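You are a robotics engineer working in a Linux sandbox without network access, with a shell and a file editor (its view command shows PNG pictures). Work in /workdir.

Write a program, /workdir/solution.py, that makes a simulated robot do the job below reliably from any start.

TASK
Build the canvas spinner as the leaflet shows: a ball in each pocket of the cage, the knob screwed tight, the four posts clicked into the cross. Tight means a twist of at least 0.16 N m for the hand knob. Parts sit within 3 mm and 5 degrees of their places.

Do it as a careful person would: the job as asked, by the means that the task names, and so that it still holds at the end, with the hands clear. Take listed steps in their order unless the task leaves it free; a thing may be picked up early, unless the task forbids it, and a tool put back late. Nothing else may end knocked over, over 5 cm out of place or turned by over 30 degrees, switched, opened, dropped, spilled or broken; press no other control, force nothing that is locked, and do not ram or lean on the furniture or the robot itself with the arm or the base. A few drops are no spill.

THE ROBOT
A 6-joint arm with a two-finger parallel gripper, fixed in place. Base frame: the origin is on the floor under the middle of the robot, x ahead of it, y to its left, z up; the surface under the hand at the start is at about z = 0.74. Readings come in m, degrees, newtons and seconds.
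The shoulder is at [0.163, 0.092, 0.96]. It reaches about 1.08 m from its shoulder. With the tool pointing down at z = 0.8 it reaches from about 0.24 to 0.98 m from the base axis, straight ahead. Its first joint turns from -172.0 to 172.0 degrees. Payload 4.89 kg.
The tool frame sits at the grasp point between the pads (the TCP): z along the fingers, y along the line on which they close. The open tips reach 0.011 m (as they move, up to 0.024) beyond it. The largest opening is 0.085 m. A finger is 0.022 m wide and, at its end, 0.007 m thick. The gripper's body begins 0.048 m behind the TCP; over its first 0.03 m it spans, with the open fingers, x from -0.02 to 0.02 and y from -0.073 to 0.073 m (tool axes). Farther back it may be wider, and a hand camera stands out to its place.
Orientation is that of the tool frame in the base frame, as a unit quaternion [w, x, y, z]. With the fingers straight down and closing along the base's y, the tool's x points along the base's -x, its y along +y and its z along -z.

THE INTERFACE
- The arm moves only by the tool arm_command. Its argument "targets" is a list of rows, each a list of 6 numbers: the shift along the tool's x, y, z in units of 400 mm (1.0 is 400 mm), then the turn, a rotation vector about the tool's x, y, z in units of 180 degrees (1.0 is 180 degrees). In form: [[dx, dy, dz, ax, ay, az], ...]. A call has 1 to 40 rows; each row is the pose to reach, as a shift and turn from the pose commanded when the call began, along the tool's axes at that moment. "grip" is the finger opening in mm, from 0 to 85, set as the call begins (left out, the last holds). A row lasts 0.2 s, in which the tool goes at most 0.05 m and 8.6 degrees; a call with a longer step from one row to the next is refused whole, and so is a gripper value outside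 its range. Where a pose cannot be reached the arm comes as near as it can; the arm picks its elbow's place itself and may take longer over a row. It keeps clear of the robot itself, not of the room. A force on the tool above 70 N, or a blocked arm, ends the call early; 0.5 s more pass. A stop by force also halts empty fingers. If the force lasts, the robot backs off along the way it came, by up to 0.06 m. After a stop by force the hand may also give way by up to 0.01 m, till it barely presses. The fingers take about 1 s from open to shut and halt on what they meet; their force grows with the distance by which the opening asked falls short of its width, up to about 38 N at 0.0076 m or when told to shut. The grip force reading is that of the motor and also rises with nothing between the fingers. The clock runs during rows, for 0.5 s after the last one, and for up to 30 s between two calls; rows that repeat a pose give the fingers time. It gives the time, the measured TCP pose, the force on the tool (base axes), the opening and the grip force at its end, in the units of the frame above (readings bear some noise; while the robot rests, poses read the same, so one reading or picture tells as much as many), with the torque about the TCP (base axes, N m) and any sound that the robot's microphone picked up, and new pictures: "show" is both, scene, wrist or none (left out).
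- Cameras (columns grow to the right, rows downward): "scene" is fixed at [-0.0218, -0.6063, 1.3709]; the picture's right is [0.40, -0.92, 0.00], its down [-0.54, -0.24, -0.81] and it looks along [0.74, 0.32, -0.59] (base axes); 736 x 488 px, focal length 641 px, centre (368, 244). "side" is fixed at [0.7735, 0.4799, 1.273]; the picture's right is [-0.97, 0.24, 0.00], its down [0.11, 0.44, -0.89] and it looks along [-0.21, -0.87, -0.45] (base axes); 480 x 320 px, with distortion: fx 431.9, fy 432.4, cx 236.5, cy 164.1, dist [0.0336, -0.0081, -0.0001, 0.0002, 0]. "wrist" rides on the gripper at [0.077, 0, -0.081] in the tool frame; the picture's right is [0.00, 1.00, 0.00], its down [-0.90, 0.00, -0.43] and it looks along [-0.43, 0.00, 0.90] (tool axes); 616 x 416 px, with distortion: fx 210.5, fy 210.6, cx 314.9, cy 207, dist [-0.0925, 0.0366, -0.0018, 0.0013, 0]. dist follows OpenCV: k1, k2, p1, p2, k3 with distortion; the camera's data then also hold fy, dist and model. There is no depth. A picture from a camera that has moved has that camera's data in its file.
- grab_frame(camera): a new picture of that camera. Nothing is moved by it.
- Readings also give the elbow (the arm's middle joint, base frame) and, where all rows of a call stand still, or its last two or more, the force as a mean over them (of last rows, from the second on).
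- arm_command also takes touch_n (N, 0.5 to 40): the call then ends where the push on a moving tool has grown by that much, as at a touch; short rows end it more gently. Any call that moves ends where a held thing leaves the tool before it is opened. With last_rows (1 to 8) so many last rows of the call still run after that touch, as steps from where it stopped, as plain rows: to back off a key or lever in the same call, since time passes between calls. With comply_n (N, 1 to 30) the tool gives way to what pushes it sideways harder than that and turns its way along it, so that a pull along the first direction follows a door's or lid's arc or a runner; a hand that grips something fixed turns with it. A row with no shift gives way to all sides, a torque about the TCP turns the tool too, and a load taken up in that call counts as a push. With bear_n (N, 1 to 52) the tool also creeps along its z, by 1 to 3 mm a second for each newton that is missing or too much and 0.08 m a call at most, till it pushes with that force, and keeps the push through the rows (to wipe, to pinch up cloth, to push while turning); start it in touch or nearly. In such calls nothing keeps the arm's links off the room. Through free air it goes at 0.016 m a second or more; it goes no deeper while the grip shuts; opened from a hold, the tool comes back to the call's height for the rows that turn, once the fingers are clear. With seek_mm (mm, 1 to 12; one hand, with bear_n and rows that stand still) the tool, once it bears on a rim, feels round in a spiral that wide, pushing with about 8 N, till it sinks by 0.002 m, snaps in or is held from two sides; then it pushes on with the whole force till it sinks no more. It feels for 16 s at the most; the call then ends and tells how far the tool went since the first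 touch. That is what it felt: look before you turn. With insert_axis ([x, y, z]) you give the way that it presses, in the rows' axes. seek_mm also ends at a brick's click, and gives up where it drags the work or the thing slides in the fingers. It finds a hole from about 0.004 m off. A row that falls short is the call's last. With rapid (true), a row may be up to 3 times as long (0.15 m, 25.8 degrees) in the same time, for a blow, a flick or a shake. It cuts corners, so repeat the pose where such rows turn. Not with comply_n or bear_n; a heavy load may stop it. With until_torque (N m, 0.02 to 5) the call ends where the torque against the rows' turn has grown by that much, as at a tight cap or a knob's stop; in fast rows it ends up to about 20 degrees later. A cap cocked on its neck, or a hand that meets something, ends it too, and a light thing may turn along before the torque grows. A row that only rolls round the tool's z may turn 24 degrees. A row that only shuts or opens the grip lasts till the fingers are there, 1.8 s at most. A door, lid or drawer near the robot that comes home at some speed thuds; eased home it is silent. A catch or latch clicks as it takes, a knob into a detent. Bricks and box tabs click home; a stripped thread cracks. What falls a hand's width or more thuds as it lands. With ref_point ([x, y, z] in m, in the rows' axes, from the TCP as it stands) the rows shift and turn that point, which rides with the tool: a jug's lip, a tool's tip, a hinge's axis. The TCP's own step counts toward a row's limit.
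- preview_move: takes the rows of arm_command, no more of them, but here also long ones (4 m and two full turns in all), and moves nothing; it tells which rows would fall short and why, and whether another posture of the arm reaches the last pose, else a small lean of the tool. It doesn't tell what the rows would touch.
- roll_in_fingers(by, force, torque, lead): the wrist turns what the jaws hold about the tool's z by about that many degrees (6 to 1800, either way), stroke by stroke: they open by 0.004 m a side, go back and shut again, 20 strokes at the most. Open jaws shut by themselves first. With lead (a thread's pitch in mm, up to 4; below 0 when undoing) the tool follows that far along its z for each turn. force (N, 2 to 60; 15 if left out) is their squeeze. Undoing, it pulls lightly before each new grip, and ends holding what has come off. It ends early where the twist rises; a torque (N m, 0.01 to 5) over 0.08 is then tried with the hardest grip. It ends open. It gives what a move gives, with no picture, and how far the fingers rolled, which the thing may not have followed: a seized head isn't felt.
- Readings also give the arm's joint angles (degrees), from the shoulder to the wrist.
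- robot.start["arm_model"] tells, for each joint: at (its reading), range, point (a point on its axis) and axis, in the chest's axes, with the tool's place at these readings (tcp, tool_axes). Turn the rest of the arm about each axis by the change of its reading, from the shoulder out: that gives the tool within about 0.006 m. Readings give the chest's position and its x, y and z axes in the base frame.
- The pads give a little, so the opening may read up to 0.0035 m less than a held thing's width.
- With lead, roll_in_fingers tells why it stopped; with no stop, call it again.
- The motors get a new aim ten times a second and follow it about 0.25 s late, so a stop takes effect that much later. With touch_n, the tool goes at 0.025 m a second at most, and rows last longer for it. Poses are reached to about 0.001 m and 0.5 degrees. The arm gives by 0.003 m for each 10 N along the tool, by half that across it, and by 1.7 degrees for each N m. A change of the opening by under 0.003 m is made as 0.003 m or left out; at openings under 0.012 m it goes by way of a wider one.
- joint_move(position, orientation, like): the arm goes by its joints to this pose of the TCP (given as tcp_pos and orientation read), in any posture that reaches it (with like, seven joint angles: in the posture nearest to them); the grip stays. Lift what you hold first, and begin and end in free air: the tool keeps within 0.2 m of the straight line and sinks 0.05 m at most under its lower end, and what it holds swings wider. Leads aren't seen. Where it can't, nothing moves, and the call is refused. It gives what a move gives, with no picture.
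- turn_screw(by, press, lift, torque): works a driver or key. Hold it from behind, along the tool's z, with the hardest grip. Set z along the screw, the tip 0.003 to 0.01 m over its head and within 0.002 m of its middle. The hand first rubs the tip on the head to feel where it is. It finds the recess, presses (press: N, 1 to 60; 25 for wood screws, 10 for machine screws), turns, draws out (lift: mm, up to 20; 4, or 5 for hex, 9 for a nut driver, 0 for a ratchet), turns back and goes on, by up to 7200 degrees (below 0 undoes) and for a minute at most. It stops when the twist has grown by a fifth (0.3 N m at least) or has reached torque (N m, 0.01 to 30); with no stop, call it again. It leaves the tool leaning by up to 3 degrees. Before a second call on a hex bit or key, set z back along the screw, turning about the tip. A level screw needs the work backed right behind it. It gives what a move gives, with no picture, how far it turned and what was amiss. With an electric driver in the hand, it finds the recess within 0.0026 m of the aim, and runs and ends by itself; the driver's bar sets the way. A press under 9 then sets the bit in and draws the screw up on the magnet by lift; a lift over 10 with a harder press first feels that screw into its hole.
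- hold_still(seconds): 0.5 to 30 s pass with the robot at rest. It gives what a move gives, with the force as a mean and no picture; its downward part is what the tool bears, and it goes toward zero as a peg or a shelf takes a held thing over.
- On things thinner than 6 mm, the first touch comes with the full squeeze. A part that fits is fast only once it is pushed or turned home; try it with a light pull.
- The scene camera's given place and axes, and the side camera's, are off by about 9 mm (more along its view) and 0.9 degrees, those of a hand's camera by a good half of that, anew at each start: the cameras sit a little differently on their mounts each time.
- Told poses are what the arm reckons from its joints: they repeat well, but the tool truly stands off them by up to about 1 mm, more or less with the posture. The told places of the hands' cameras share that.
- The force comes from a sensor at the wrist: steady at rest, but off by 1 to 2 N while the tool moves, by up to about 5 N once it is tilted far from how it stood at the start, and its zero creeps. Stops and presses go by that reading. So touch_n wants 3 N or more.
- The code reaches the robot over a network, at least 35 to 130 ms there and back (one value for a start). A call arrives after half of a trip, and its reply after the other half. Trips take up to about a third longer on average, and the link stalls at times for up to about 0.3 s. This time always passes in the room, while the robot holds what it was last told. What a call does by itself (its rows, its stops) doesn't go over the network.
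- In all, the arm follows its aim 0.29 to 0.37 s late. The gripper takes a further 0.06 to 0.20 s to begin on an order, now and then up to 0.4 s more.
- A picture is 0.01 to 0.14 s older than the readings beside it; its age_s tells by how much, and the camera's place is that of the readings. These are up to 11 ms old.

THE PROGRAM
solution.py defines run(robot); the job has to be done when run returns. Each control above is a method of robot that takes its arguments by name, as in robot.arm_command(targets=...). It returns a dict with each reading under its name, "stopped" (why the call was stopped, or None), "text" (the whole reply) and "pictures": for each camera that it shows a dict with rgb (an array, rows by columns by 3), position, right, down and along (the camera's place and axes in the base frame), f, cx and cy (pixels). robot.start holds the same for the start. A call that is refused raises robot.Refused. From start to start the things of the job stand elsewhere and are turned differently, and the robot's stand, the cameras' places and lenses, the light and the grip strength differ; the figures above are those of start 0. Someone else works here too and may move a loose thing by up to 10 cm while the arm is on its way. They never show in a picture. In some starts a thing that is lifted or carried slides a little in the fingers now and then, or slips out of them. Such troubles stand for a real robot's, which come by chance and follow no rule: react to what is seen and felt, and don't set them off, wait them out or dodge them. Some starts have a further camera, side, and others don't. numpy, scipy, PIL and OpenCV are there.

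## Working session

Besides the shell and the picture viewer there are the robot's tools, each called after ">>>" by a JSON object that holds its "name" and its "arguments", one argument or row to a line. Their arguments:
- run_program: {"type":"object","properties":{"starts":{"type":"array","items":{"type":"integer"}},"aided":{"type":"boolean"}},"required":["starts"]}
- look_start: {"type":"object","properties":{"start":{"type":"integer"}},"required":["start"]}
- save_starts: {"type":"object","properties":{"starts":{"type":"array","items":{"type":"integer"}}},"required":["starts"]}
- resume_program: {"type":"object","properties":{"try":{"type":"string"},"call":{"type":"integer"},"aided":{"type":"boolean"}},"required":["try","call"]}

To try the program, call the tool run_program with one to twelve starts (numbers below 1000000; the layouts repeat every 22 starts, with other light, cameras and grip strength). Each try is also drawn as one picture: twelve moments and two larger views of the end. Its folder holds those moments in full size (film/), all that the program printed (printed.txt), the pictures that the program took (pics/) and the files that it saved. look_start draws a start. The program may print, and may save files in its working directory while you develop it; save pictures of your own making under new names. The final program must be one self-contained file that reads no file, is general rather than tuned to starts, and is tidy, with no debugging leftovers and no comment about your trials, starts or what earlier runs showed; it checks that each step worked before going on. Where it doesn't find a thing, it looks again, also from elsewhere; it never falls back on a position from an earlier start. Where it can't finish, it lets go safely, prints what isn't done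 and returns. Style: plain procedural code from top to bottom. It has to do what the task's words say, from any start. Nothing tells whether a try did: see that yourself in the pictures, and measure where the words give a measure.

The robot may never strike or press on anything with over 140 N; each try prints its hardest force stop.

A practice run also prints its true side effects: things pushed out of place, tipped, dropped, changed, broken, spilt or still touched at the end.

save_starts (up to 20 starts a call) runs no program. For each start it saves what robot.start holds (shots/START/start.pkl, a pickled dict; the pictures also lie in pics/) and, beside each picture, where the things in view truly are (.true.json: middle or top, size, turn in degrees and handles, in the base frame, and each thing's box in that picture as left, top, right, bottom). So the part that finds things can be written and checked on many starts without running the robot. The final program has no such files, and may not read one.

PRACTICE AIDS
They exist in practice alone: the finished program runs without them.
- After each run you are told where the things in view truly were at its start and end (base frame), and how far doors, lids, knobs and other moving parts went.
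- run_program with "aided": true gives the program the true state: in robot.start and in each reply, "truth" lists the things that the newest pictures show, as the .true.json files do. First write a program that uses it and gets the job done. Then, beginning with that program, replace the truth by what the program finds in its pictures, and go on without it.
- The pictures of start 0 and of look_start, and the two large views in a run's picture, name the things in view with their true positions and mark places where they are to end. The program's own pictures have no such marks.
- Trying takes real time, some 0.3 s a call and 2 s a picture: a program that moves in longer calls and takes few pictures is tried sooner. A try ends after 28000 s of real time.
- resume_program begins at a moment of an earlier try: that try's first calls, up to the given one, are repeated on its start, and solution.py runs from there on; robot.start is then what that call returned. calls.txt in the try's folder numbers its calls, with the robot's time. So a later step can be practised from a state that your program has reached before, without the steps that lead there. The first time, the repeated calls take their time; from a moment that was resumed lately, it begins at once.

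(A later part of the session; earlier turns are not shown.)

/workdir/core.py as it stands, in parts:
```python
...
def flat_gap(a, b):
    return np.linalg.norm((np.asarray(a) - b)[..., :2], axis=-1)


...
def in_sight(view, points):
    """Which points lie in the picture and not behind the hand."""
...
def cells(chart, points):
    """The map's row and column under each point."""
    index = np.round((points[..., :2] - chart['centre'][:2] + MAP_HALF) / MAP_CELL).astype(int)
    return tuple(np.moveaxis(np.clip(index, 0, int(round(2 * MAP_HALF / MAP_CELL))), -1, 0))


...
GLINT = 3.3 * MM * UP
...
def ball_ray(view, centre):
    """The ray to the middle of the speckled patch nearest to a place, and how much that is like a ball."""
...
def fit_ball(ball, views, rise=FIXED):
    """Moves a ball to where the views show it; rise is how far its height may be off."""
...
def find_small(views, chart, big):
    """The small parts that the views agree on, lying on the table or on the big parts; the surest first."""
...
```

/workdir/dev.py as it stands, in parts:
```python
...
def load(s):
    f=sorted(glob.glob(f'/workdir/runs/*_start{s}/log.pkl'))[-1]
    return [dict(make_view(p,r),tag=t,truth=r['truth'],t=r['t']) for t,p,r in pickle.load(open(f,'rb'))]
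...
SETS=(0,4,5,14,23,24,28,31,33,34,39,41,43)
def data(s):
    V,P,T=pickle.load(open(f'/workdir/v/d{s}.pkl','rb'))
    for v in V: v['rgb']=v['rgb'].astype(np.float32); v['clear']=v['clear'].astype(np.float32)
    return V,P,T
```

View /workdir/v/a.png

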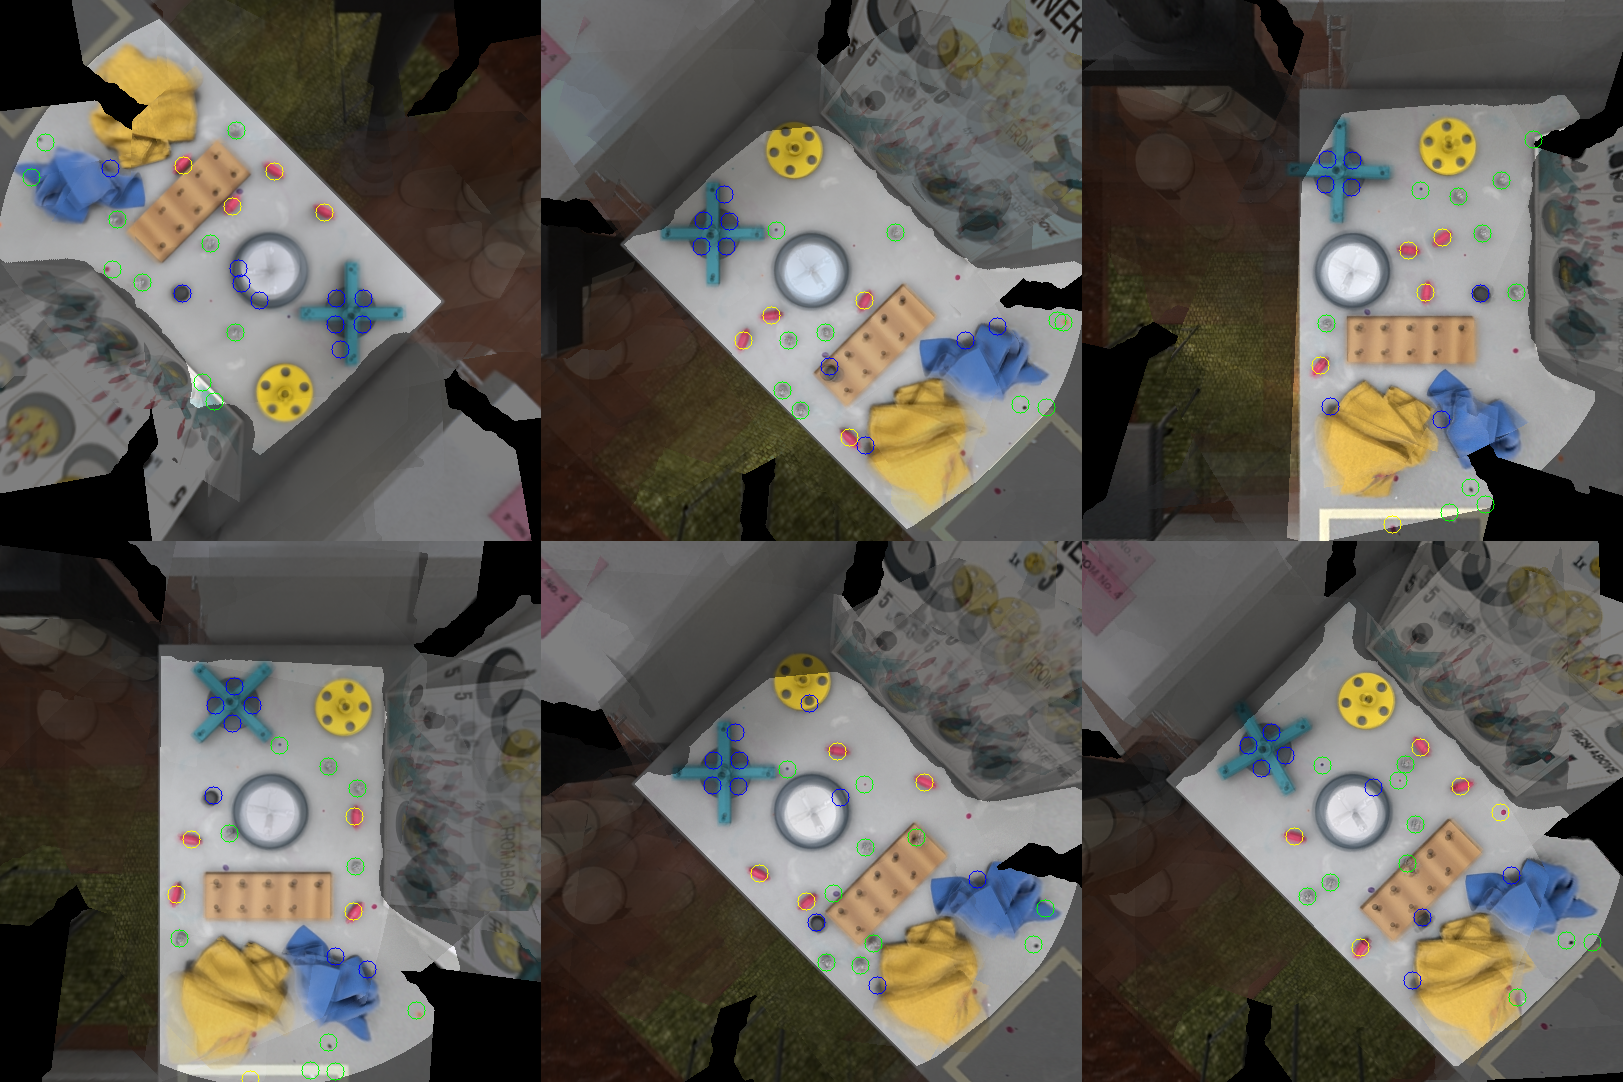

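```bash
cd /workdir && cat > t2.py <<'EOF'
from dev import *
for s in SETS:
    V,P,T=data(s); W=V[8:12]+V[0:8:2]; ch=pickle.load(open(f'v/c{s}.pkl','rb'))
    F=[p for p in find_small(W,ch,P) if p['kind']=='ball']; C=np.array([t['centre'] for t in T if t['name']=='steel ball'])
    for p in F:
        good=np.linalg.norm(C-p['p'],axis=1).min()<.012
        if (good and p['sure']<.8) or (not good and p['sure']>.6):
            vs=[v for v in W if in_sight(v,p['p'])]
            near=[fit_ball(p,[v]) for v in V[12:] if in_sight(v,p['p']) and np.linalg.norm(v['eye']-p['p'])<.27]
            print(s,good,p['sure'].round(2),'z',p['p'][2].round(3),p['count'],'d',flat_gap(p['p'],P[0]['p']).round(2),'fixed %.3f'%ch['fixed'][cells(ch,p['p'])],[(round(float(ball_ray(v,p['p']+GLINT)[1]),2),round(float(np.linalg.norm(v['eye']-p['p'])),2)) for v in vs][:4],'near',[round(float(n['match']),2) for n in near])
EOF
python3 t2.py
```

```text
0 False 0.86 z 0.791 160 d 0.29 fixed 0.061 [(0.64, 0.37), (0.8, 0.52), (1.0, 0.58), (1.0, 0.6)] near [0.0]
0 True 0.77 z 0.75 160 d 0.28 fixed 0.000 [(1.0, 0.53), (1.0, 0.45), (1.0, 0.43), (0.5, 0.57)] near [0.98, 0.98]
0 False 0.61 z 0.75 160 d 0.26 fixed 0.000 [(0.41, 0.34), (0.87, 0.5), (0.52, 0.37), (0.64, 0.54)] near [0.17, 0.58]
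0 False 0.61 z 0.738 160 d 0.35 fixed 0.000 [(0.42, 0.46), (0.54, 0.52), (0.83, 0.6), (0.79, 0.61)] near [0.23]
5 False 0.71 z 0.75 120 d 0.53 fixed 0.000 [(0.52, 0.72), (0.93, 0.8), (0.69, 0.77)] near []
5 False 0.66 z 0.746 160 d 0.34 fixed 0.012 [(0.65, 0.52), (0.53, 0.44), (0.56, 0.58), (0.92, 0.65)] near [0.0, 0.5]
5 False 0.65 z 0.75 160 d 0.34 fixed 0.000 [(0.34, 0.41), (0.98, 0.61), (0.98, 0.64), (0.52, 0.58)] near []
14 True 0.71 z 0.75 160 d 0.15 fixed 0.000 [(0.73, 0.42), (0.91, 0.41), (0.59, 0.33), (0.61, 0.34)] near [0.42, 0.57, 1.0, 0.98, 0.92, 1.0, 0.96, 0.99]
23 False 0.88 z 0.75 80 d 0.52 fixed 0.000 [(0.79, 0.64), (0.97, 0.79)] near []
23 True 0.66 z 0.75 120 d 0.34 fixed 0.000 [(0.99, 0.41), (0.96, 0.4), (0.56, 0.58), (0.44, 0.65)] near [1.0, 1.0]
24 False 0.98 z 0.75 80 d 0.44 fixed 0.000 [(0.98, 0.63), (0.97, 0.66)] near [0.09]
24 False 0.8 z 0.75 40 d 0.52 fixed 0.000 [(1.0, 0.77)] near []
24 False 0.71 z 0.745 160 d 0.39 fixed 0.006 [(0.56, 0.52), (0.66, 0.53), (0.67, 0.59), (0.95, 0.67)] near [0.45]
24 False 0.63 z 0.75 40 d 0.5 fixed 0.000 [(0.79, 0.75)] near []
24 False 0.61 z 0.75 120 d 0.49 fixed 0.000 [(0.52, 0.73), (0.94, 0.81), (0.37, 0.77)] near []
24 False 0.6 z 0.75 40 d 0.54 fixed 0.000 [(0.75, 0.78)] near []
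31 False 0.64 z 0.75 120 d 0.52 fixed 0.000 [(0.6, 0.66), (0.82, 0.77), (0.51, 0.85)] near []
31 True 0.47 z 0.75 120 d 0.31 fixed 0.000 [(1.0, 0.51), (0.96, 0.41), (0.18, 0.59), (0.27, 0.66)] near [1.0]
33 False 0.68 z 0.75 160 d 0.33 fixed 0.013 [(0.46, 0.44), (0.55, 0.58), (0.91, 0.64), (0.81, 0.66)] near []
33 False 0.66 z 0.738 160 d 0.17 fixed 0.000 [(0.72, 0.42), (0.63, 0.47), (0.56, 0.39), (0.72, 0.33)] near [0.18, 0.17, 0.26, 0.2, 0.1, 0.03, 0.28]
34 False 0.85 z 0.741 120 d 0.5 fixed 0.000 [(0.86, 0.65), (0.98, 0.76), (0.71, 0.8)] near []
34 False 0.65 z 0.75 80 d 0.53 fixed 0.000 [(0.73, 0.68), (0.58, 0.78)] near []
39 True 0.78 z 0.75 160 d 0.14 fixed 0.000 [(0.99, 0.4), (0.18, 0.48), (0.97, 0.41), (0.99, 0.31)] near [1.0, 1.0, 0.99, 1.0, 0.94]
39 False 0.6 z 0.75 120 d 0.3 fixed 0.020 [(0.58, 0.36), (0.37, 0.41), (0.73, 0.52), (0.89, 0.57)] near []
41 True 0.66 z 0.75 160 d 0.3 fixed 0.000 [(1.0, 0.42), (0.95, 0.57), (0.0, 0.64), (0.69, 0.65)] near [1.0]
43 False 0.65 z 0.75 80 d 0.49 fixed 0.000 [(0.48, 0.62), (0.81, 0.76)] near []
43 False 0.63 z 0.75 40 d 0.54 fixed 0.000 [(0.78, 0.82)] near []
```

```bash
cd /workdir; ls; cat build.sh; wc -l src/*; cat src/10_head.py src/20_arm.py
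```

```text
__pycache__
ba1.npy
ba1.py
build.sh
core.py
dev.py
m8.npy
mont.py
pics
runs
shots
solution.py
src
start0
t1.py
t2.py
t3.py
tr.py
tr2.py
v
vis.py
x1.py
x2.py
x3.py
x4.py
xlib.py
xx.py
#!/bin/bash
# usage: build.sh [main file]   -> core.py (library) and solution.py (library + main)
cd /workdir; cat src/[1-8]*.py > core.py; cat core.py ${1:-src/90_main.py} > solution.py
  108 src/10_head.py
  152 src/20_arm.py
  261 src/30_see.py
   66 src/40_find.py
  119 src/45_relief.py
  133 src/50_small.py
    0 src/90_main.py
  839 total
"""Builds the canvas spinner: cage, five balls, cross, knob and four posts, in the leaflet's order.

Lengths are in metres and angles in radians unless a name says otherwise. A pose is a pair
(position, rotation matrix). A part is a dict with its kind and the pose of its own frame, whose
z is the part's axis.
"""
import functools
import itertools

import cv2
import numpy as np
from scipy import ndimage
from scipy.spatial import cKDTree
from scipy.spatial.transform import Rotation

MM = 0.001
DEG = np.pi / 180
UP = np.array([0.0, 0.0, 1.0])
TABLE = 0.74

# Sizes of the parts. Profiles run from the bottom to the top as (radius, height).
BALL_RADIUS = 9.5 * MM
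BOARD = np.array([90, 250, 13]) * MM
LEAFLET = np.array([420, 193, 265]) * MM
PLATFORM_TOP, STUD_TOP = 22 * MM, 76.7 * MM
CAGE_PLATE, CAGE_TOP, POCKET_CIRCLE = 6 * MM, 17 * MM, 40 * MM
ARM_TOP, CROSS_TOP, HOLE_CIRCLE = 14 * MM, 24 * MM, 86 * MM
PEG, POST_TOP, POST_RADIUS = 9 * MM, 45 * MM, 9 * MM
PROFILES = {
    'foot': np.array([(0, 0), (74.6, 0), (75, 10.5), (58, 20), (0, 20)]) * MM,
    'knob': np.array([(0, -7), (14.7, -7), (14.7, 4), (11.5, 7), (0, 7)]) * MM,
    'post': np.array([(0, 0), (2.8, 0), (3.8, 1), (3.8, 9), (8.85, 9), (8.85, 31), (2.7, 45), (0, 45)]) * MM,
}
PLATFORM_RADIUS = 55.2 * MM
SOLIDS = dict(
    PROFILES,
    foot=np.array([(75, 0), (75, 10.5), (58, 20), (55, 22), (6, 22), (6, 76.7), (0, 76.7)]) * MM,
    cage=np.array([(55, 0), (55, 6), (13, 6), (13, 17), (0, 17)]) * MM,
    cross=np.array([(52, 0), (52, 6), (16, 6), (16, 24), (0, 24)]) * MM,
    ball=BALL_RADIUS * np.array([(np.sin(a), -np.cos(a)) for a in np.linspace(0, np.pi, 13)]))


class Unfinished(Exception):
    """A step of the job could not be done."""


# ---------------------------------------------------------------- geometry

def unit(v):
    v = np.asarray(v, float)
    return v / np.maximum(np.linalg.norm(v, axis=-1, keepdims=True), 1e-12)


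def turn(rotation_vector):
    return Rotation.from_rotvec(rotation_vector).as_matrix()


def turn_vector(matrix):
    return Rotation.from_matrix(matrix).as_rotvec()


def heading(azimuth):
    azimuth = np.asarray(azimuth, float)
    return np.stack([np.cos(azimuth), np.sin(azimuth), np.zeros_like(azimuth)], -1)


def azimuth_of(v):
    return np.arctan2(v[..., 1], v[..., 0])


def wrap(angle, period=2 * np.pi):
    return (angle + period / 2) % period - period / 2


def angle_between(a, b):
    return np.arccos(np.clip(unit(a) @ unit(b), -1, 1))


def swing(a, b):
    """The shortest rotation vector that takes direction a to direction b."""
    return unit(np.cross(a, b)) * angle_between(a, b)


def flat_gap(a, b):
    return np.linalg.norm((np.asarray(a) - b)[..., :2], axis=-1)


def at_height(p, z):
    return np.array([p[0], p[1], z])


def circle(radius, count):
    return radius * heading(np.arange(count) * 2 * np.pi / count)


def upright(azimuth):
    """The tool pointing down, its camera toward the azimuth."""
    x = heading(azimuth)
    return np.column_stack([x, np.cross(-UP, x), -UP])


def make_part(kind, p, R=None):
    return {'kind': kind, 'p': np.array(p, float), 'R': np.eye(3) if R is None else R}


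def points_of(part, local):
    return np.asarray(local) @ part['R'].T + part['p']


# ---------------------------------------------------------------- the arm

def arm_sizes(start):
    """Link lengths of the arm, from its model."""
    model = start['arm_model']
    base, shoulder, _, elbow, wrist1, wrist2, _ = np.array(model['point'])
    side = np.array(model['axis'][1])
    tcp = np.array(model['tcp'])
    wrist = wrist2 + np.array(model['axis'][5]) * ((tcp - wrist2) @ model['axis'][5])
    return {'shoulder': base + start['chest position'],
            'offset': (tcp - base) @ side,
            'upper': np.linalg.norm(np.cross(elbow - shoulder, side)),
            'fore': np.linalg.norm(np.cross(wrist1 - elbow, side)),
            'wrist': np.linalg.norm(np.cross(wrist - wrist1, side)),
            'hand': np.linalg.norm(tcp - wrist)}


def posture(arm, p, R):
    """Where the arm's joints lie for a tool pose, and how near they are to their ends."""
    z = R[:, 2]
    wrist = p - arm['hand'] * z
    out = wrist - arm['shoulder']
    first = azimuth_of(out) - np.arcsin(min(1.0, arm['offset'] / np.hypot(*out[:2])))
    side = heading(first + np.pi / 2)
    link = unit(np.cross(z, side))
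    knuckle = wrist - arm['wrist'] * link
    fore_end = knuckle - arm['offset'] * side
    span = np.linalg.norm(fore_end - arm['shoulder'])
    along = (fore_end - arm['shoulder']) / span
    ahead = (span ** 2 + arm['upper'] ** 2 - arm['fore'] ** 2) / (2 * span)
    rise = np.sqrt(max(0.0, arm['upper'] ** 2 - ahead ** 2))
    return {'joints': [wrist, knuckle, fore_end,
                       arm['shoulder'] + ahead * along + rise * np.cross(along, side)],
            'spare': arm['upper'] + arm['fore'] - span, 'span': span, 'along': along,
            'bend': angle_between(z, side),
            'roll': np.arctan2(np.cross(-link, R[:, 0]) @ z, -link @ R[:, 0])}


def reachable(arm, p, R, spare=12 * MM):
    joints = posture(arm, p, R)
    return (joints['spare'] > spare and joints['span'] > 0.26 and abs(joints['roll']) < 165 * DEG
            and abs(joints['bend'] - np.pi / 2) < 62 * DEG)


def finger_reach(opening):
    """How far the finger tips stand beyond the TCP."""
    return np.sqrt((57.15 * MM) ** 2 - (opening / 2 - 6.3 * MM) ** 2) - 33 * MM


def tool_pose(reply):
    w, x, y, z = reply['orientation']
    return np.array(reply['tcp_pos'], float), Rotation.from_quat([x, y, z, w]).as_matrix()


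def note_reply(bot, reply, aim=None):
    """Keeps the reply and follows the commanded pose; aim is that pose where it is known."""
    bot['reply'] = reply
    bot['sounds'].append(str(reply.get('heard') or ''))
    p, R = tool_pose(reply)
    if aim is not None and not reply['stopped']:
        slack = turn_vector(R @ aim[1].T)
        if np.linalg.norm(p - aim[0]) < 1.5 * MM and np.linalg.norm(slack) < 0.6 * DEG:
            p, R = aim[0] + 0.2 * (p - aim[0]), turn(0.2 * slack) @ aim[1]
    bot['p'], bot['R'] = p, R
    return reply


def command(bot, poses, **options):
    p0, R0 = bot['p'], bot['R']
    rows = [np.r_[R0.T @ (p - p0) / 0.4, turn_vector(R0.T @ R) / np.pi].tolist() for p, R in poses]
    return note_reply(bot, bot['robot'].arm_command(targets=rows, **options), poses[-1])


def line(bot, p, R=None, step=0.03, rest=1, **options):
    """One straight move of the tool."""
    p0, R0 = bot['p'], bot['R']
    twist = np.zeros(3) if R is None else turn_vector(R @ R0.T)
    count = int(max(1, np.ceil(np.linalg.norm(p - p0) / step), np.ceil(np.linalg.norm(twist) / (7 * DEG))))
    count = min(count, 40 - rest)
    shares = [k / count for k in range(1, count + 1)] + [1.0] * rest
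    return command(bot, [(p0 + s * (p - p0), turn(s * twist) @ R0) for s in shares], **options)


def feel(bot, p, force=4.0, step=1.5 * MM):
    """Moves straight toward p until something is touched. Tells whether it was."""
    p0, R0 = bot['p'], bot['R']
    reply = line(bot, p, step=step, rest=0, touch_n=force)
    if 'as was asked' not in (reply['stopped'] or ''):
        return bool(reply['stopped'])
    way = unit(p - p0)
    bot['p'], bot['R'] = p0 + way * ((bot['p'] - p0) @ way), R0
    return True


def set_grip(bot, opening):
    """Moves the fingers alone, and gives the opening that they come to."""
    aim = bot['p'], bot['R']
    command(bot, [aim], grip=round(opening / MM, 1))
    return bot['reply']['opening']


def turning_path(arm, start, goal, count):
    """Orientations between two poses, the way round that the last joint allows."""
    (p0, R0), (p1, R1) = start, goal
    lean0, lean1 = swing(-UP, R0[:, 2]), swing(-UP, R1[:, 2])
    az0, az1 = azimuth_of(turn(-lean0) @ R0[:, 0]), azimuth_of(turn(-lean1) @ R1[:, 0])
    wanted = posture(arm, p1, R1)['roll'] - posture(arm, p0, R0)['roll']
    wanted -= wrap(azimuth_of(p1 - arm['shoulder']) - azimuth_of(p0 - arm['shoulder']))
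    change = wrap(az1 - az0 + wanted) - wanted
    return [turn(lean0 + s * (lean1 - lean0)) @ upright(az0 + s * change)
            for s in np.linspace(0, 1, count)]


def route(arm, start, goal, height):
    """Poses that rise, cross at the given height and come down, drawn in where the arm is too short."""
    corners = [start[0], goal[0]]
    turns = turning_path(arm, start, goal, 60)
    poses = [(p, start[1]) for p in np.linspace(start[0], at_height(start[0], max(height, start[0][2])), 20)]
    poses += zip(np.linspace(*[at_height(c, max(height, c[2])) for c in corners], 60), turns)
    poses += [(p, goal[1]) for p in np.linspace(at_height(goal[0], max(height, goal[0][2])), goal[0], 20)]
    least = min(12 * MM, posture(arm, *start)['spare'], posture(arm, *goal)['spare'])
    drawn = []
    for p, R in poses:
        joints = posture(arm, p, R)
        drawn.append((p - max(0.0, least - joints['spare']) * unit(joints['along'] * [1, 1, 0]), R))
    return drawn


def follow(bot, poses, step=0.04, **options):
    """Runs through closely spaced poses in even rows. Tells whether it came to the end."""
    moves = [max(np.linalg.norm(b[0] - a[0]) / step, np.linalg.norm(turn_vector(b[1] @ a[1].T)) / (7.5 * DEG))
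             for a, b in zip(poses, poses[1:])]
    clock = np.r_[0, np.cumsum(moves)] + 1e-9 * np.arange(len(poses))
    rows = []
    for share in np.interp(np.linspace(0, clock[-1], int(clock[-1]) + 2)[1:], clock, np.arange(len(poses))):
        k = min(int(share), len(poses) - 2)
        (pa, Ra), (pb, Rb) = poses[k], poses[k + 1]
        rows.append((pa + (share - k) * (pb - pa), turn((share - k) * turn_vector(Rb @ Ra.T)) @ Ra))
    rows.append(rows[-1])
    while rows:
        turned = [np.linalg.norm(turn_vector(R @ bot['R'].T)) > 160 * DEG for _, R in rows[:40]]
        count = turned.index(True) if True in turned else len(turned)
        batch, rows = rows[:count], rows[count:]
        if command(bot, batch, **options)['stopped']:
            return False
    return True


def travel(bot, p, R, height=TABLE + 0.15, **options):
    return follow(bot, route(bot['arm'], (bot['p'], bot['R']), (p, R), height), **options)
```

```bash
cd /workdir; cat src/30_see.py src/40_find.py
```

```text
# ---------------------------------------------------------------- pictures

COLOURS = {'yellow': (0.5, 0.5, -1.0), 'teal': (-1.0, 0.5, 0.5), 'red': (0.5, -1.0, 0.5),
           'wood': (1.0, 0.0, -1.0), 'blue': (-1.0, 0.0, 1.0), 'dark': (-0.6, -0.4, 0.0)}
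EDGE_COLOUR = {'cage': 'yellow', 'cross': 'teal', 'post': 'red', 'board': 'wood',
               'foot': 'dark', 'knob': 'dark'}


def table_colour(rgb):
    """The commonest colour among the greyish ones."""
    logs = np.log(cv2.blur(rgb, (5, 5))[::3, ::3].reshape(-1, 3) + 1)
    logs = logs[(logs.min(1) > np.log(50)) & (logs.max(1) < np.log(250)) & (np.ptp(logs, axis=1) < 0.5)]
    if len(logs) < 100:
        return np.full(3, 160.0)
    tints = logs[:, [0, 2]] - logs[:, [1]]
    counts, reds, blues = np.histogram2d(*tints.T, bins=np.arange(-0.5, 0.51, 0.02))
    i, j = np.unravel_index(cv2.GaussianBlur(counts, (0, 0), 1).argmax(), counts.shape)
    near = np.linalg.norm(tints - [reds[i] + 0.01, blues[j] + 0.01], axis=1) < 0.06
    return np.exp(np.median(logs[near], axis=0))


def make_view(picture, reply):
    """A picture with its camera's data, scaled so that the grey table is 1 in each colour."""
    rgb = picture['rgb'].astype(np.float32)
    u, _, vt = np.linalg.svd(np.array([picture['right'], picture['down'], picture['along']], float))
    return {'rgb': rgb / table_colour(rgb).astype(np.float32),
            'told': (np.array(picture['position'], float), u @ vt),
            'eye': np.array(picture['position'], float), 'axes': u @ vt,
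            'f': np.array([picture['f'], picture.get('fy', picture['f'])]),
            'centre': np.array([picture['cx'], picture['cy']]) - 0.5,
            'dist': np.array(picture.get('dist', np.zeros(5)), float),
            'tool': tool_pose(reply), 'opening': reply['opening']}


def correct_view(view, mount):
    """Applies the camera mount's error: a shift and a turn in the camera's axes."""
    eye, axes = view['told']
    view['eye'], view['axes'] = eye + mount[:3] @ axes, turn(mount[3:]) @ axes
    return view


def look(bot):
    """A new picture of the hand's camera, taken at rest."""
    reply = command(bot, [(bot['p'], bot['R'])], show='wrist')
    return correct_view(make_view(reply['pictures']['wrist'], reply), bot['mount'])


def project(view, points):
    q = (points - view['eye']) @ view['axes'].T
    depth = np.maximum(q[..., 2], 1e-3)
    x, y = q[..., 0] / depth, q[..., 1] / depth
    k1, k2, p1, p2, k3 = view['dist']
    r2 = np.minimum(x * x + y * y, 9.0)
    gain = 1 + r2 * (k1 + r2 * (k2 + r2 * k3))
    bent = np.stack([x * gain + 2 * p1 * x * y + p2 * (r2 + 2 * x * x),
                     y * gain + p1 * (r2 + 2 * y * y) + 2 * p2 * x * y], -1)
    return bent * view['f'] + view['centre']


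def rays(view, pixels):
    matrix = np.array([[view['f'][0], 0, view['centre'][0]], [0, view['f'][1], view['centre'][1]], [0, 0, 1]])
    flat = cv2.undistortPointsIter(np.asarray(pixels, np.float64).reshape(-1, 1, 2), matrix, view['dist'],
                                   None, None, (cv2.TERM_CRITERIA_COUNT, 30, 0))[:, 0]
    return unit(np.c_[flat, np.ones(len(flat))]) @ view['axes']


def sample(image, pixels):
    pixels = np.clip(pixels, -1e4, 1e4).astype(np.float32)
    return cv2.remap(image, pixels[..., 0], pixels[..., 1], cv2.INTER_CUBIC, borderMode=cv2.BORDER_REPLICATE)


def colour(rgb, name):
    return rgb @ np.array(COLOURS[name], np.float32)


def in_sight(view, points):
    """Which points lie in the picture and not behind the hand."""
    pixels = project(view, points)
    height, width = view['rgb'].shape[:2]
    seen = (np.abs(pixels - [width / 2, height / 2]) < [width / 2 - 5, height / 2 - 5]).all(-1)
    p, R = view['tool']
    eye, way = (view['eye'] - p) @ R, (points - view['eye']) @ R
    if np.linalg.norm(eye) > 0.2:
        return seen
    half, tip = view['opening'] / 2, finger_reach(view['opening'])
    blocks = [((-0.022, -0.08, -0.1), (0.022, 0.08, -0.044))]
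    for inner, outer, wide, end in ((half - 0.001, half + 0.012, 0.0125, tip + 0.001),
                                    (min(half, 0.012) - 0.002, half + 0.045, 0.021, -0.03),
                                    (half - 0.002, half + 0.04, 0.021, tip - 0.033)):
        blocks += [((-wide, inner, -0.1), (wide, outer, end)), ((-wide, -outer, -0.1), (wide, -inner, end))]
    way = np.where(np.abs(way) < 1e-9, 1e-9, way)
    for low, high in blocks:
        a, b = (low - eye) / way, (high - eye) / way
        enter, leave = np.minimum(a, b).max(-1), np.maximum(a, b).min(-1)
        seen &= ~((enter < leave) & (leave > 0) & (enter < 1))
    return seen


# ---------------------------------------------------------------- outlines

def rim_edges(radius, count, centre, outward=1):
    normals = circle(1.0, count)
    return normals * radius + centre, normals * outward


def straight_edges(a, b, count):
    return np.linspace(a, b, count), np.tile(unit(np.cross(np.subtract(b, a), UP)), (count, 1))


def top_edges(kind):
    """Points on the edges of a flat part's top, each with the normal of the wall under it."""
    if kind == 'cage':
        edges = [rim_edges(55 * MM, 72, CAGE_PLATE * UP)]
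        edges += [rim_edges(9.5 * MM, 24, c + CAGE_PLATE * UP, -1) for c in circle(POCKET_CIRCLE, 5)]
    elif kind == 'cross':
        arm = [straight_edges(*(np.array([(ax, ay, 0), (bx, by, 0)]) * MM + ARM_TOP * UP), count)
               for ax, ay, bx, by, count in ((28, -12, 97, -12, 18), (100, -9, 100, 9, 8), (97, 12, 28, 12, 18))]
        arm.append(rim_edges(4.1 * MM, 12, (HOLE_CIRCLE, 0, ARM_TOP), -1))
        edges = [(points @ R.T, walls @ R.T) for R in (turn(k * np.pi / 2 * UP) for k in range(4))
                 for points, walls in arm]
    else:
        corners = np.array([(0.5, -0.5, 1), (0.5, 0.5, 1), (-0.5, 0.5, 1), (-0.5, -0.5, 1)]) * BOARD
        edges = [straight_edges(a, b, int(np.linalg.norm(b - a) / (4 * MM)))
                 for a, b in zip(corners, np.roll(corners, -1, 0))]
    return [np.vstack(column) for column in zip(*edges)]


def round_outline(profile, eye, spacing):
    """The outline of a turned part seen from the eye: points, tangents and outward normals."""
    slopes = unit(np.diff(profile, axis=0)[:, ::-1] * [1, -1])
    points, tangents, normals = [], [], []
    for k, (radius, z) in enumerate(profile[1:-1]):
        out = circle(1.0, int(2 * np.pi * radius / spacing) + 4)
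        rim = out * radius + z * UP
        below, above = (out * slopes[j, 0] + UP * slopes[j, 1] for j in (k, k + 1))
        keep = (((eye - rim) * below).sum(1) > 0) != (((eye - rim) * above).sum(1) > 0)
        points.append(rim[keep])
        tangents.append(np.cross(UP, out[keep]))
        normals.append((below + above)[keep])
    for (r0, z0), (r1, z1), (across, along) in zip(profile, profile[1:], slopes):
        cosine = (r0 * across - along * (eye[2] - z0)) / (np.hypot(*eye[:2]) * across + 1e-12)
        count = int(np.hypot(r1 - r0, z1 - z0) / spacing)
        if abs(cosine) < 1 and count > 1:
            for out in heading(azimuth_of(eye) + np.arccos(cosine) * np.array([1, -1])):
                a, b = out * r0 + z0 * UP, out * r1 + z1 * UP
                points.append(np.linspace(a, b, count + 2)[1:-1])
                tangents.append(np.tile(unit(b - a), (count, 1)))
                normals.append(np.tile(out * across + UP * along, (count, 1)))
    points, tangents, normals = np.vstack(points), np.vstack(tangents), np.vstack(normals)
    probes = points[:, None] + unit(eye - points)[:, None] * np.linspace(-0.04, 0.04, 41)[:, None]
    solid = np.interp(probes[..., 2], profile[:, 1] + 1e-9 * np.arange(len(profile)), profile[:, 0])
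    free = (np.hypot(probes[..., 0], probes[..., 1]) > solid - 0.5 * MM).all(1)
    return points[free], tangents[free], normals[free]


def outline(part, view):
    """A part's edges that the view can show: points, and in the picture their places and outward normals."""
    kind = part['kind']
    eye = (view['eye'] - part['p']) @ part['R']
    if kind in PROFILES:
        points, tangents, normals = round_outline(PROFILES[kind], eye, (6 if kind == 'foot' else 1.5) * MM)
        if kind == 'foot':
            rim, inward = rim_edges(PLATFORM_RADIUS, 72, PLATFORM_TOP * UP, -1)
            points, normals = np.vstack([points, rim]), np.vstack([normals, inward])
            tangents = np.vstack([tangents, np.cross(UP, inward)])
    else:
        points, normals = top_edges(kind)
        sharp = (unit(eye - points) * normals).sum(1) < 0.05
        points, normals = points[sharp], normals[sharp]
        tangents = np.cross(UP, normals)
    points = points_of(part, points)
    pixels = project(view, points)
    along = unit(project(view, points + 1e-4 * tangents @ part['R'].T) - pixels)
    across = along[:, ::-1] * [1, -1]
    across *= np.sign(((project(view, points + 1e-4 * normals @ part['R'].T) - pixels) * across).sum(1))[:, None]
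    seen = in_sight(view, points)
    return points[seen], pixels[seen], across[seen]


def edge_offsets(image, pixels, across, reach):
    """How far out from each place the image falls most steeply, and by how much it falls there."""
    steps = np.arange(-reach - 1.5, reach + 1.6, 0.5)
    profile = sample(image, pixels[:, None] + across[:, None] * steps[:, None])
    fall = profile[:, :-4] - profile[:, 4:]
    best = (fall * (1 - 0.3 * (steps[2:-2] / reach) ** 2))[:, 1:-1].argmax(1) + 1
    a, b, c = (fall[np.arange(len(best)), best + k] for k in (-1, 0, 1))
    peak = np.clip(0.5 * (a - c) / np.minimum(a - 2 * b + c, -1e-6), -1, 1)
    return steps[best + 2] + 0.5 * peak, np.where((b >= a) & (b >= c), b, 0)


def edge_equations(part, view, reach):
    """Edge misses in pixels, their weights, and how they change with the part's and the camera's pose."""
    points, pixels, across = outline(part, view)
    if len(points) < 6:
        return np.zeros(0), np.zeros(0), np.zeros((0, 6)), np.zeros((0, 6))
    image = colour(view['rgb'], EDGE_COLOUR[part['kind']])
    miss, fall = edge_offsets(image, pixels, across, reach)
    strong = np.clip(fall / max(0.06, 0.5 * np.percentile(fall, 70)), 0, 1) ** 2 * (fall > 0.03)
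    slope = np.stack([((project(view, points + 1e-5 * e) - pixels) * across).sum(1) for e in np.eye(3)], 1) / 1e-5
    by_part = np.c_[slope, np.cross(points - part['p'], slope)]
    by_camera = np.c_[-slope @ view['axes'].T, np.cross(points - view['eye'], slope) @ view['axes'].T]
    return miss, strong, by_part, by_camera


def fit(part, views, spread, reaches=(6, 4, 3, 2, 2), frame=np.eye(3)):
    """Moves a part's model onto its edges in the views.

    spread is how far its three shifts and three turns, along the frame's axes, may be off.
    The result holds 'match', the share of its outline that was found, and 'count', the points looked at.
    """
    fitted, moved = dict(part), np.zeros(6)
    basis = np.kron(np.eye(2), frame)
    prior = 1 / np.square(spread)
    for reach in reaches:
        miss, strong, slopes, _ = map(np.concatenate, zip(*(edge_equations(fitted, v, reach) for v in views)))
        slopes, step = slopes @ basis, np.zeros(6)
        for _ in range(6):
            weight = strong / (1 + ((miss - slopes @ step) / (0.25 * reach)) ** 2) / reach
            step = np.linalg.solve((slopes.T * weight) @ slopes + np.diag(prior),
                                   (slopes.T * weight) @ miss - prior * moved)
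        moved += step
        fitted['p'], fitted['R'] = part['p'] + frame @ moved[:3], turn(frame @ moved[3:]) @ part['R']
    found = (np.abs(miss - slopes @ step) < 0.9) & (strong > 0.25)
    fitted['match'], fitted['count'] = found.sum() / max(len(found), 1), len(found)
    return fitted


FIXED = 1e-6
LYING = np.array([20 * MM, 20 * MM, FIXED, FIXED, FIXED, 20 * DEG])


def fit_mount(parts, views, mount, reaches):
    """Finds the error of the hand camera's mount from several views of parts that lie on the table."""
    parts = [dict(part) for part in parts]
    size = 6 + 4 * len(parts)
    prior = 1 / np.square(np.r_[[5 * MM] * 3, [0.6 * DEG] * 3, [20 * MM, 20 * MM, 0.15 * MM, 0.3] * len(parts)])
    for reach in reaches:
        rows = []
        for view in views:
            correct_view(view, mount)
            for k, part in enumerate(parts):
                miss, strong, by_part, by_camera = edge_equations(part, view, reach)
                slopes = np.zeros((len(miss), size))
                slopes[:, :6], slopes[:, 6 + 4 * k:10 + 4 * k] = by_camera, by_part[:, [0, 1, 2, 5]]
                rows.append((miss, strong, slopes))
        miss, strong, slopes = map(np.concatenate, zip(*rows))
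        moved = np.r_[mount, np.ravel([(0, 0, part['p'][2] - TABLE, 0) for part in parts])]
        step = np.zeros(size)
        for _ in range(6):
            weight = strong / (1 + ((miss - slopes @ step) / (0.25 * reach)) ** 2) / reach
            step = np.linalg.solve((slopes.T * weight) @ slopes + np.diag(prior),
                                   (slopes.T * weight) @ miss - prior * moved)
        mount = mount + step[:6]
        for part, change in zip(parts, step[6:].reshape(-1, 4)):
            part['p'], part['R'] = part['p'] + change[:3], turn(change[3] * UP) @ part['R']
    for view in views:
        correct_view(view, mount)
    found = (np.abs(miss - slopes @ step) < 0.9) & (strong > 0.25)
    return mount, parts, found.sum() / max(len(found), 1)


# ---------------------------------------------------------------- finding things

def grid(centre, half, cell):
    """The places of a square map: rows go along x, columns along y."""
    steps = np.arange(-half, half + cell / 2, cell)
    return np.stack(np.meshgrid(steps, steps, [0.0], indexing='ij'), -1)[:, :, 0] + centre


def clear_pixels(view):
    """A picture that is 1 where the view is not blocked by the hand."""
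    if 'clear' not in view:
        height, width = view['rgb'].shape[:2]
        pixels = np.stack(np.meshgrid(np.arange(1.5, width, 4), np.arange(1.5, height, 4)), -1)
        seen = in_sight(view, view['eye'] + rays(view, pixels)).reshape(pixels.shape[:2])
        view['clear'] = cv2.resize(cv2.erode(seen.astype(np.float32), np.ones((3, 3))), (width, height))
    return view['clear']


def mosaic(views, images, places):
    """The mean of the images as they fall on the places, sharper views counting more, and where any does."""
    total, weights = 0, 1e-6
    for view, image in zip(views, images):
        pixels = project(view, places)
        way = places - view['eye']
        weight = (sample(clear_pixels(view), pixels) > 0.5) * -way[..., 2] / np.linalg.norm(way, axis=-1) ** 3
        total, weights = total + (weight.T * sample(image, pixels).T), weights + weight
    return (total / weights.T).T.astype(np.float32), weights > 1e-3


def stencil(kind):
    """Pairs of places just inside and outside a lying part, seen from above, and the turns to try."""
    if kind == 'cross':
        points, walls = top_edges(kind)
        keep = (flat_gap(points, 0) > 0.06) & (np.abs(points[:, :2]).min(1) > 11 * MM)
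        points, walls = points[keep][::3], walls[keep][::3]
        return points - 10 * MM * walls, points + 14 * MM * walls, np.arange(0, 90, 10) * DEG
    if kind == 'board':
        points, walls = (a[::5] for a in top_edges(kind))
        return points - 8 * MM * walls, points + 14 * MM * walls, np.arange(0, 180, 6) * DEG
    inner, outer, height = {'foot': (66, 86, 14), 'cage': (48, 66, 6)}[kind]
    return circle(inner * MM, 24) + height * MM * UP, circle(outer * MM, 24), [0.0]


def spots(kind, views, centre, half, count=4):
    """The likeliest places of a part within a square of the table, as parts with a 'score'."""
    inside, outside, turns = stencil(kind)
    cell = 4 * MM
    places = grid(at_height(centre, TABLE + inside[0, 2]), half, cell)
    image, seen = mosaic(views, [colour(v['rgb'], EDGE_COLOUR[kind]) for v in views], places)
    pad = 40
    image, seen = np.pad(cv2.GaussianBlur(image, (0, 0), 0.7), pad), np.pad(seen, pad)
    scores = []
    for yaw in turns:
        total = 0
        for pair in np.round(np.stack([inside, outside], 1) @ turn(yaw * UP).T / cell).astype(int) + pad:
            a, b = ((slice(i, i + len(places)), slice(j, j + len(places))) for i, j, _ in pair)
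            total = total + np.clip((image[a] - image[b]) / 0.25, -0.5, 1) * (seen[a] & seen[b])
        scores.append(total / len(inside))
    best, found = np.max(scores, 0), []
    for _ in range(count):
        i, j = np.unravel_index(best.argmax(), best.shape)
        yaw = turns[int(np.argmax([s[i, j] for s in scores]))]
        found.append(dict(make_part(kind, at_height(places[i, j], TABLE), turn(yaw * UP)), score=best[i, j]))
        best[flat_gap(places, places[i, j]) < 0.06] = -1
    return found
```

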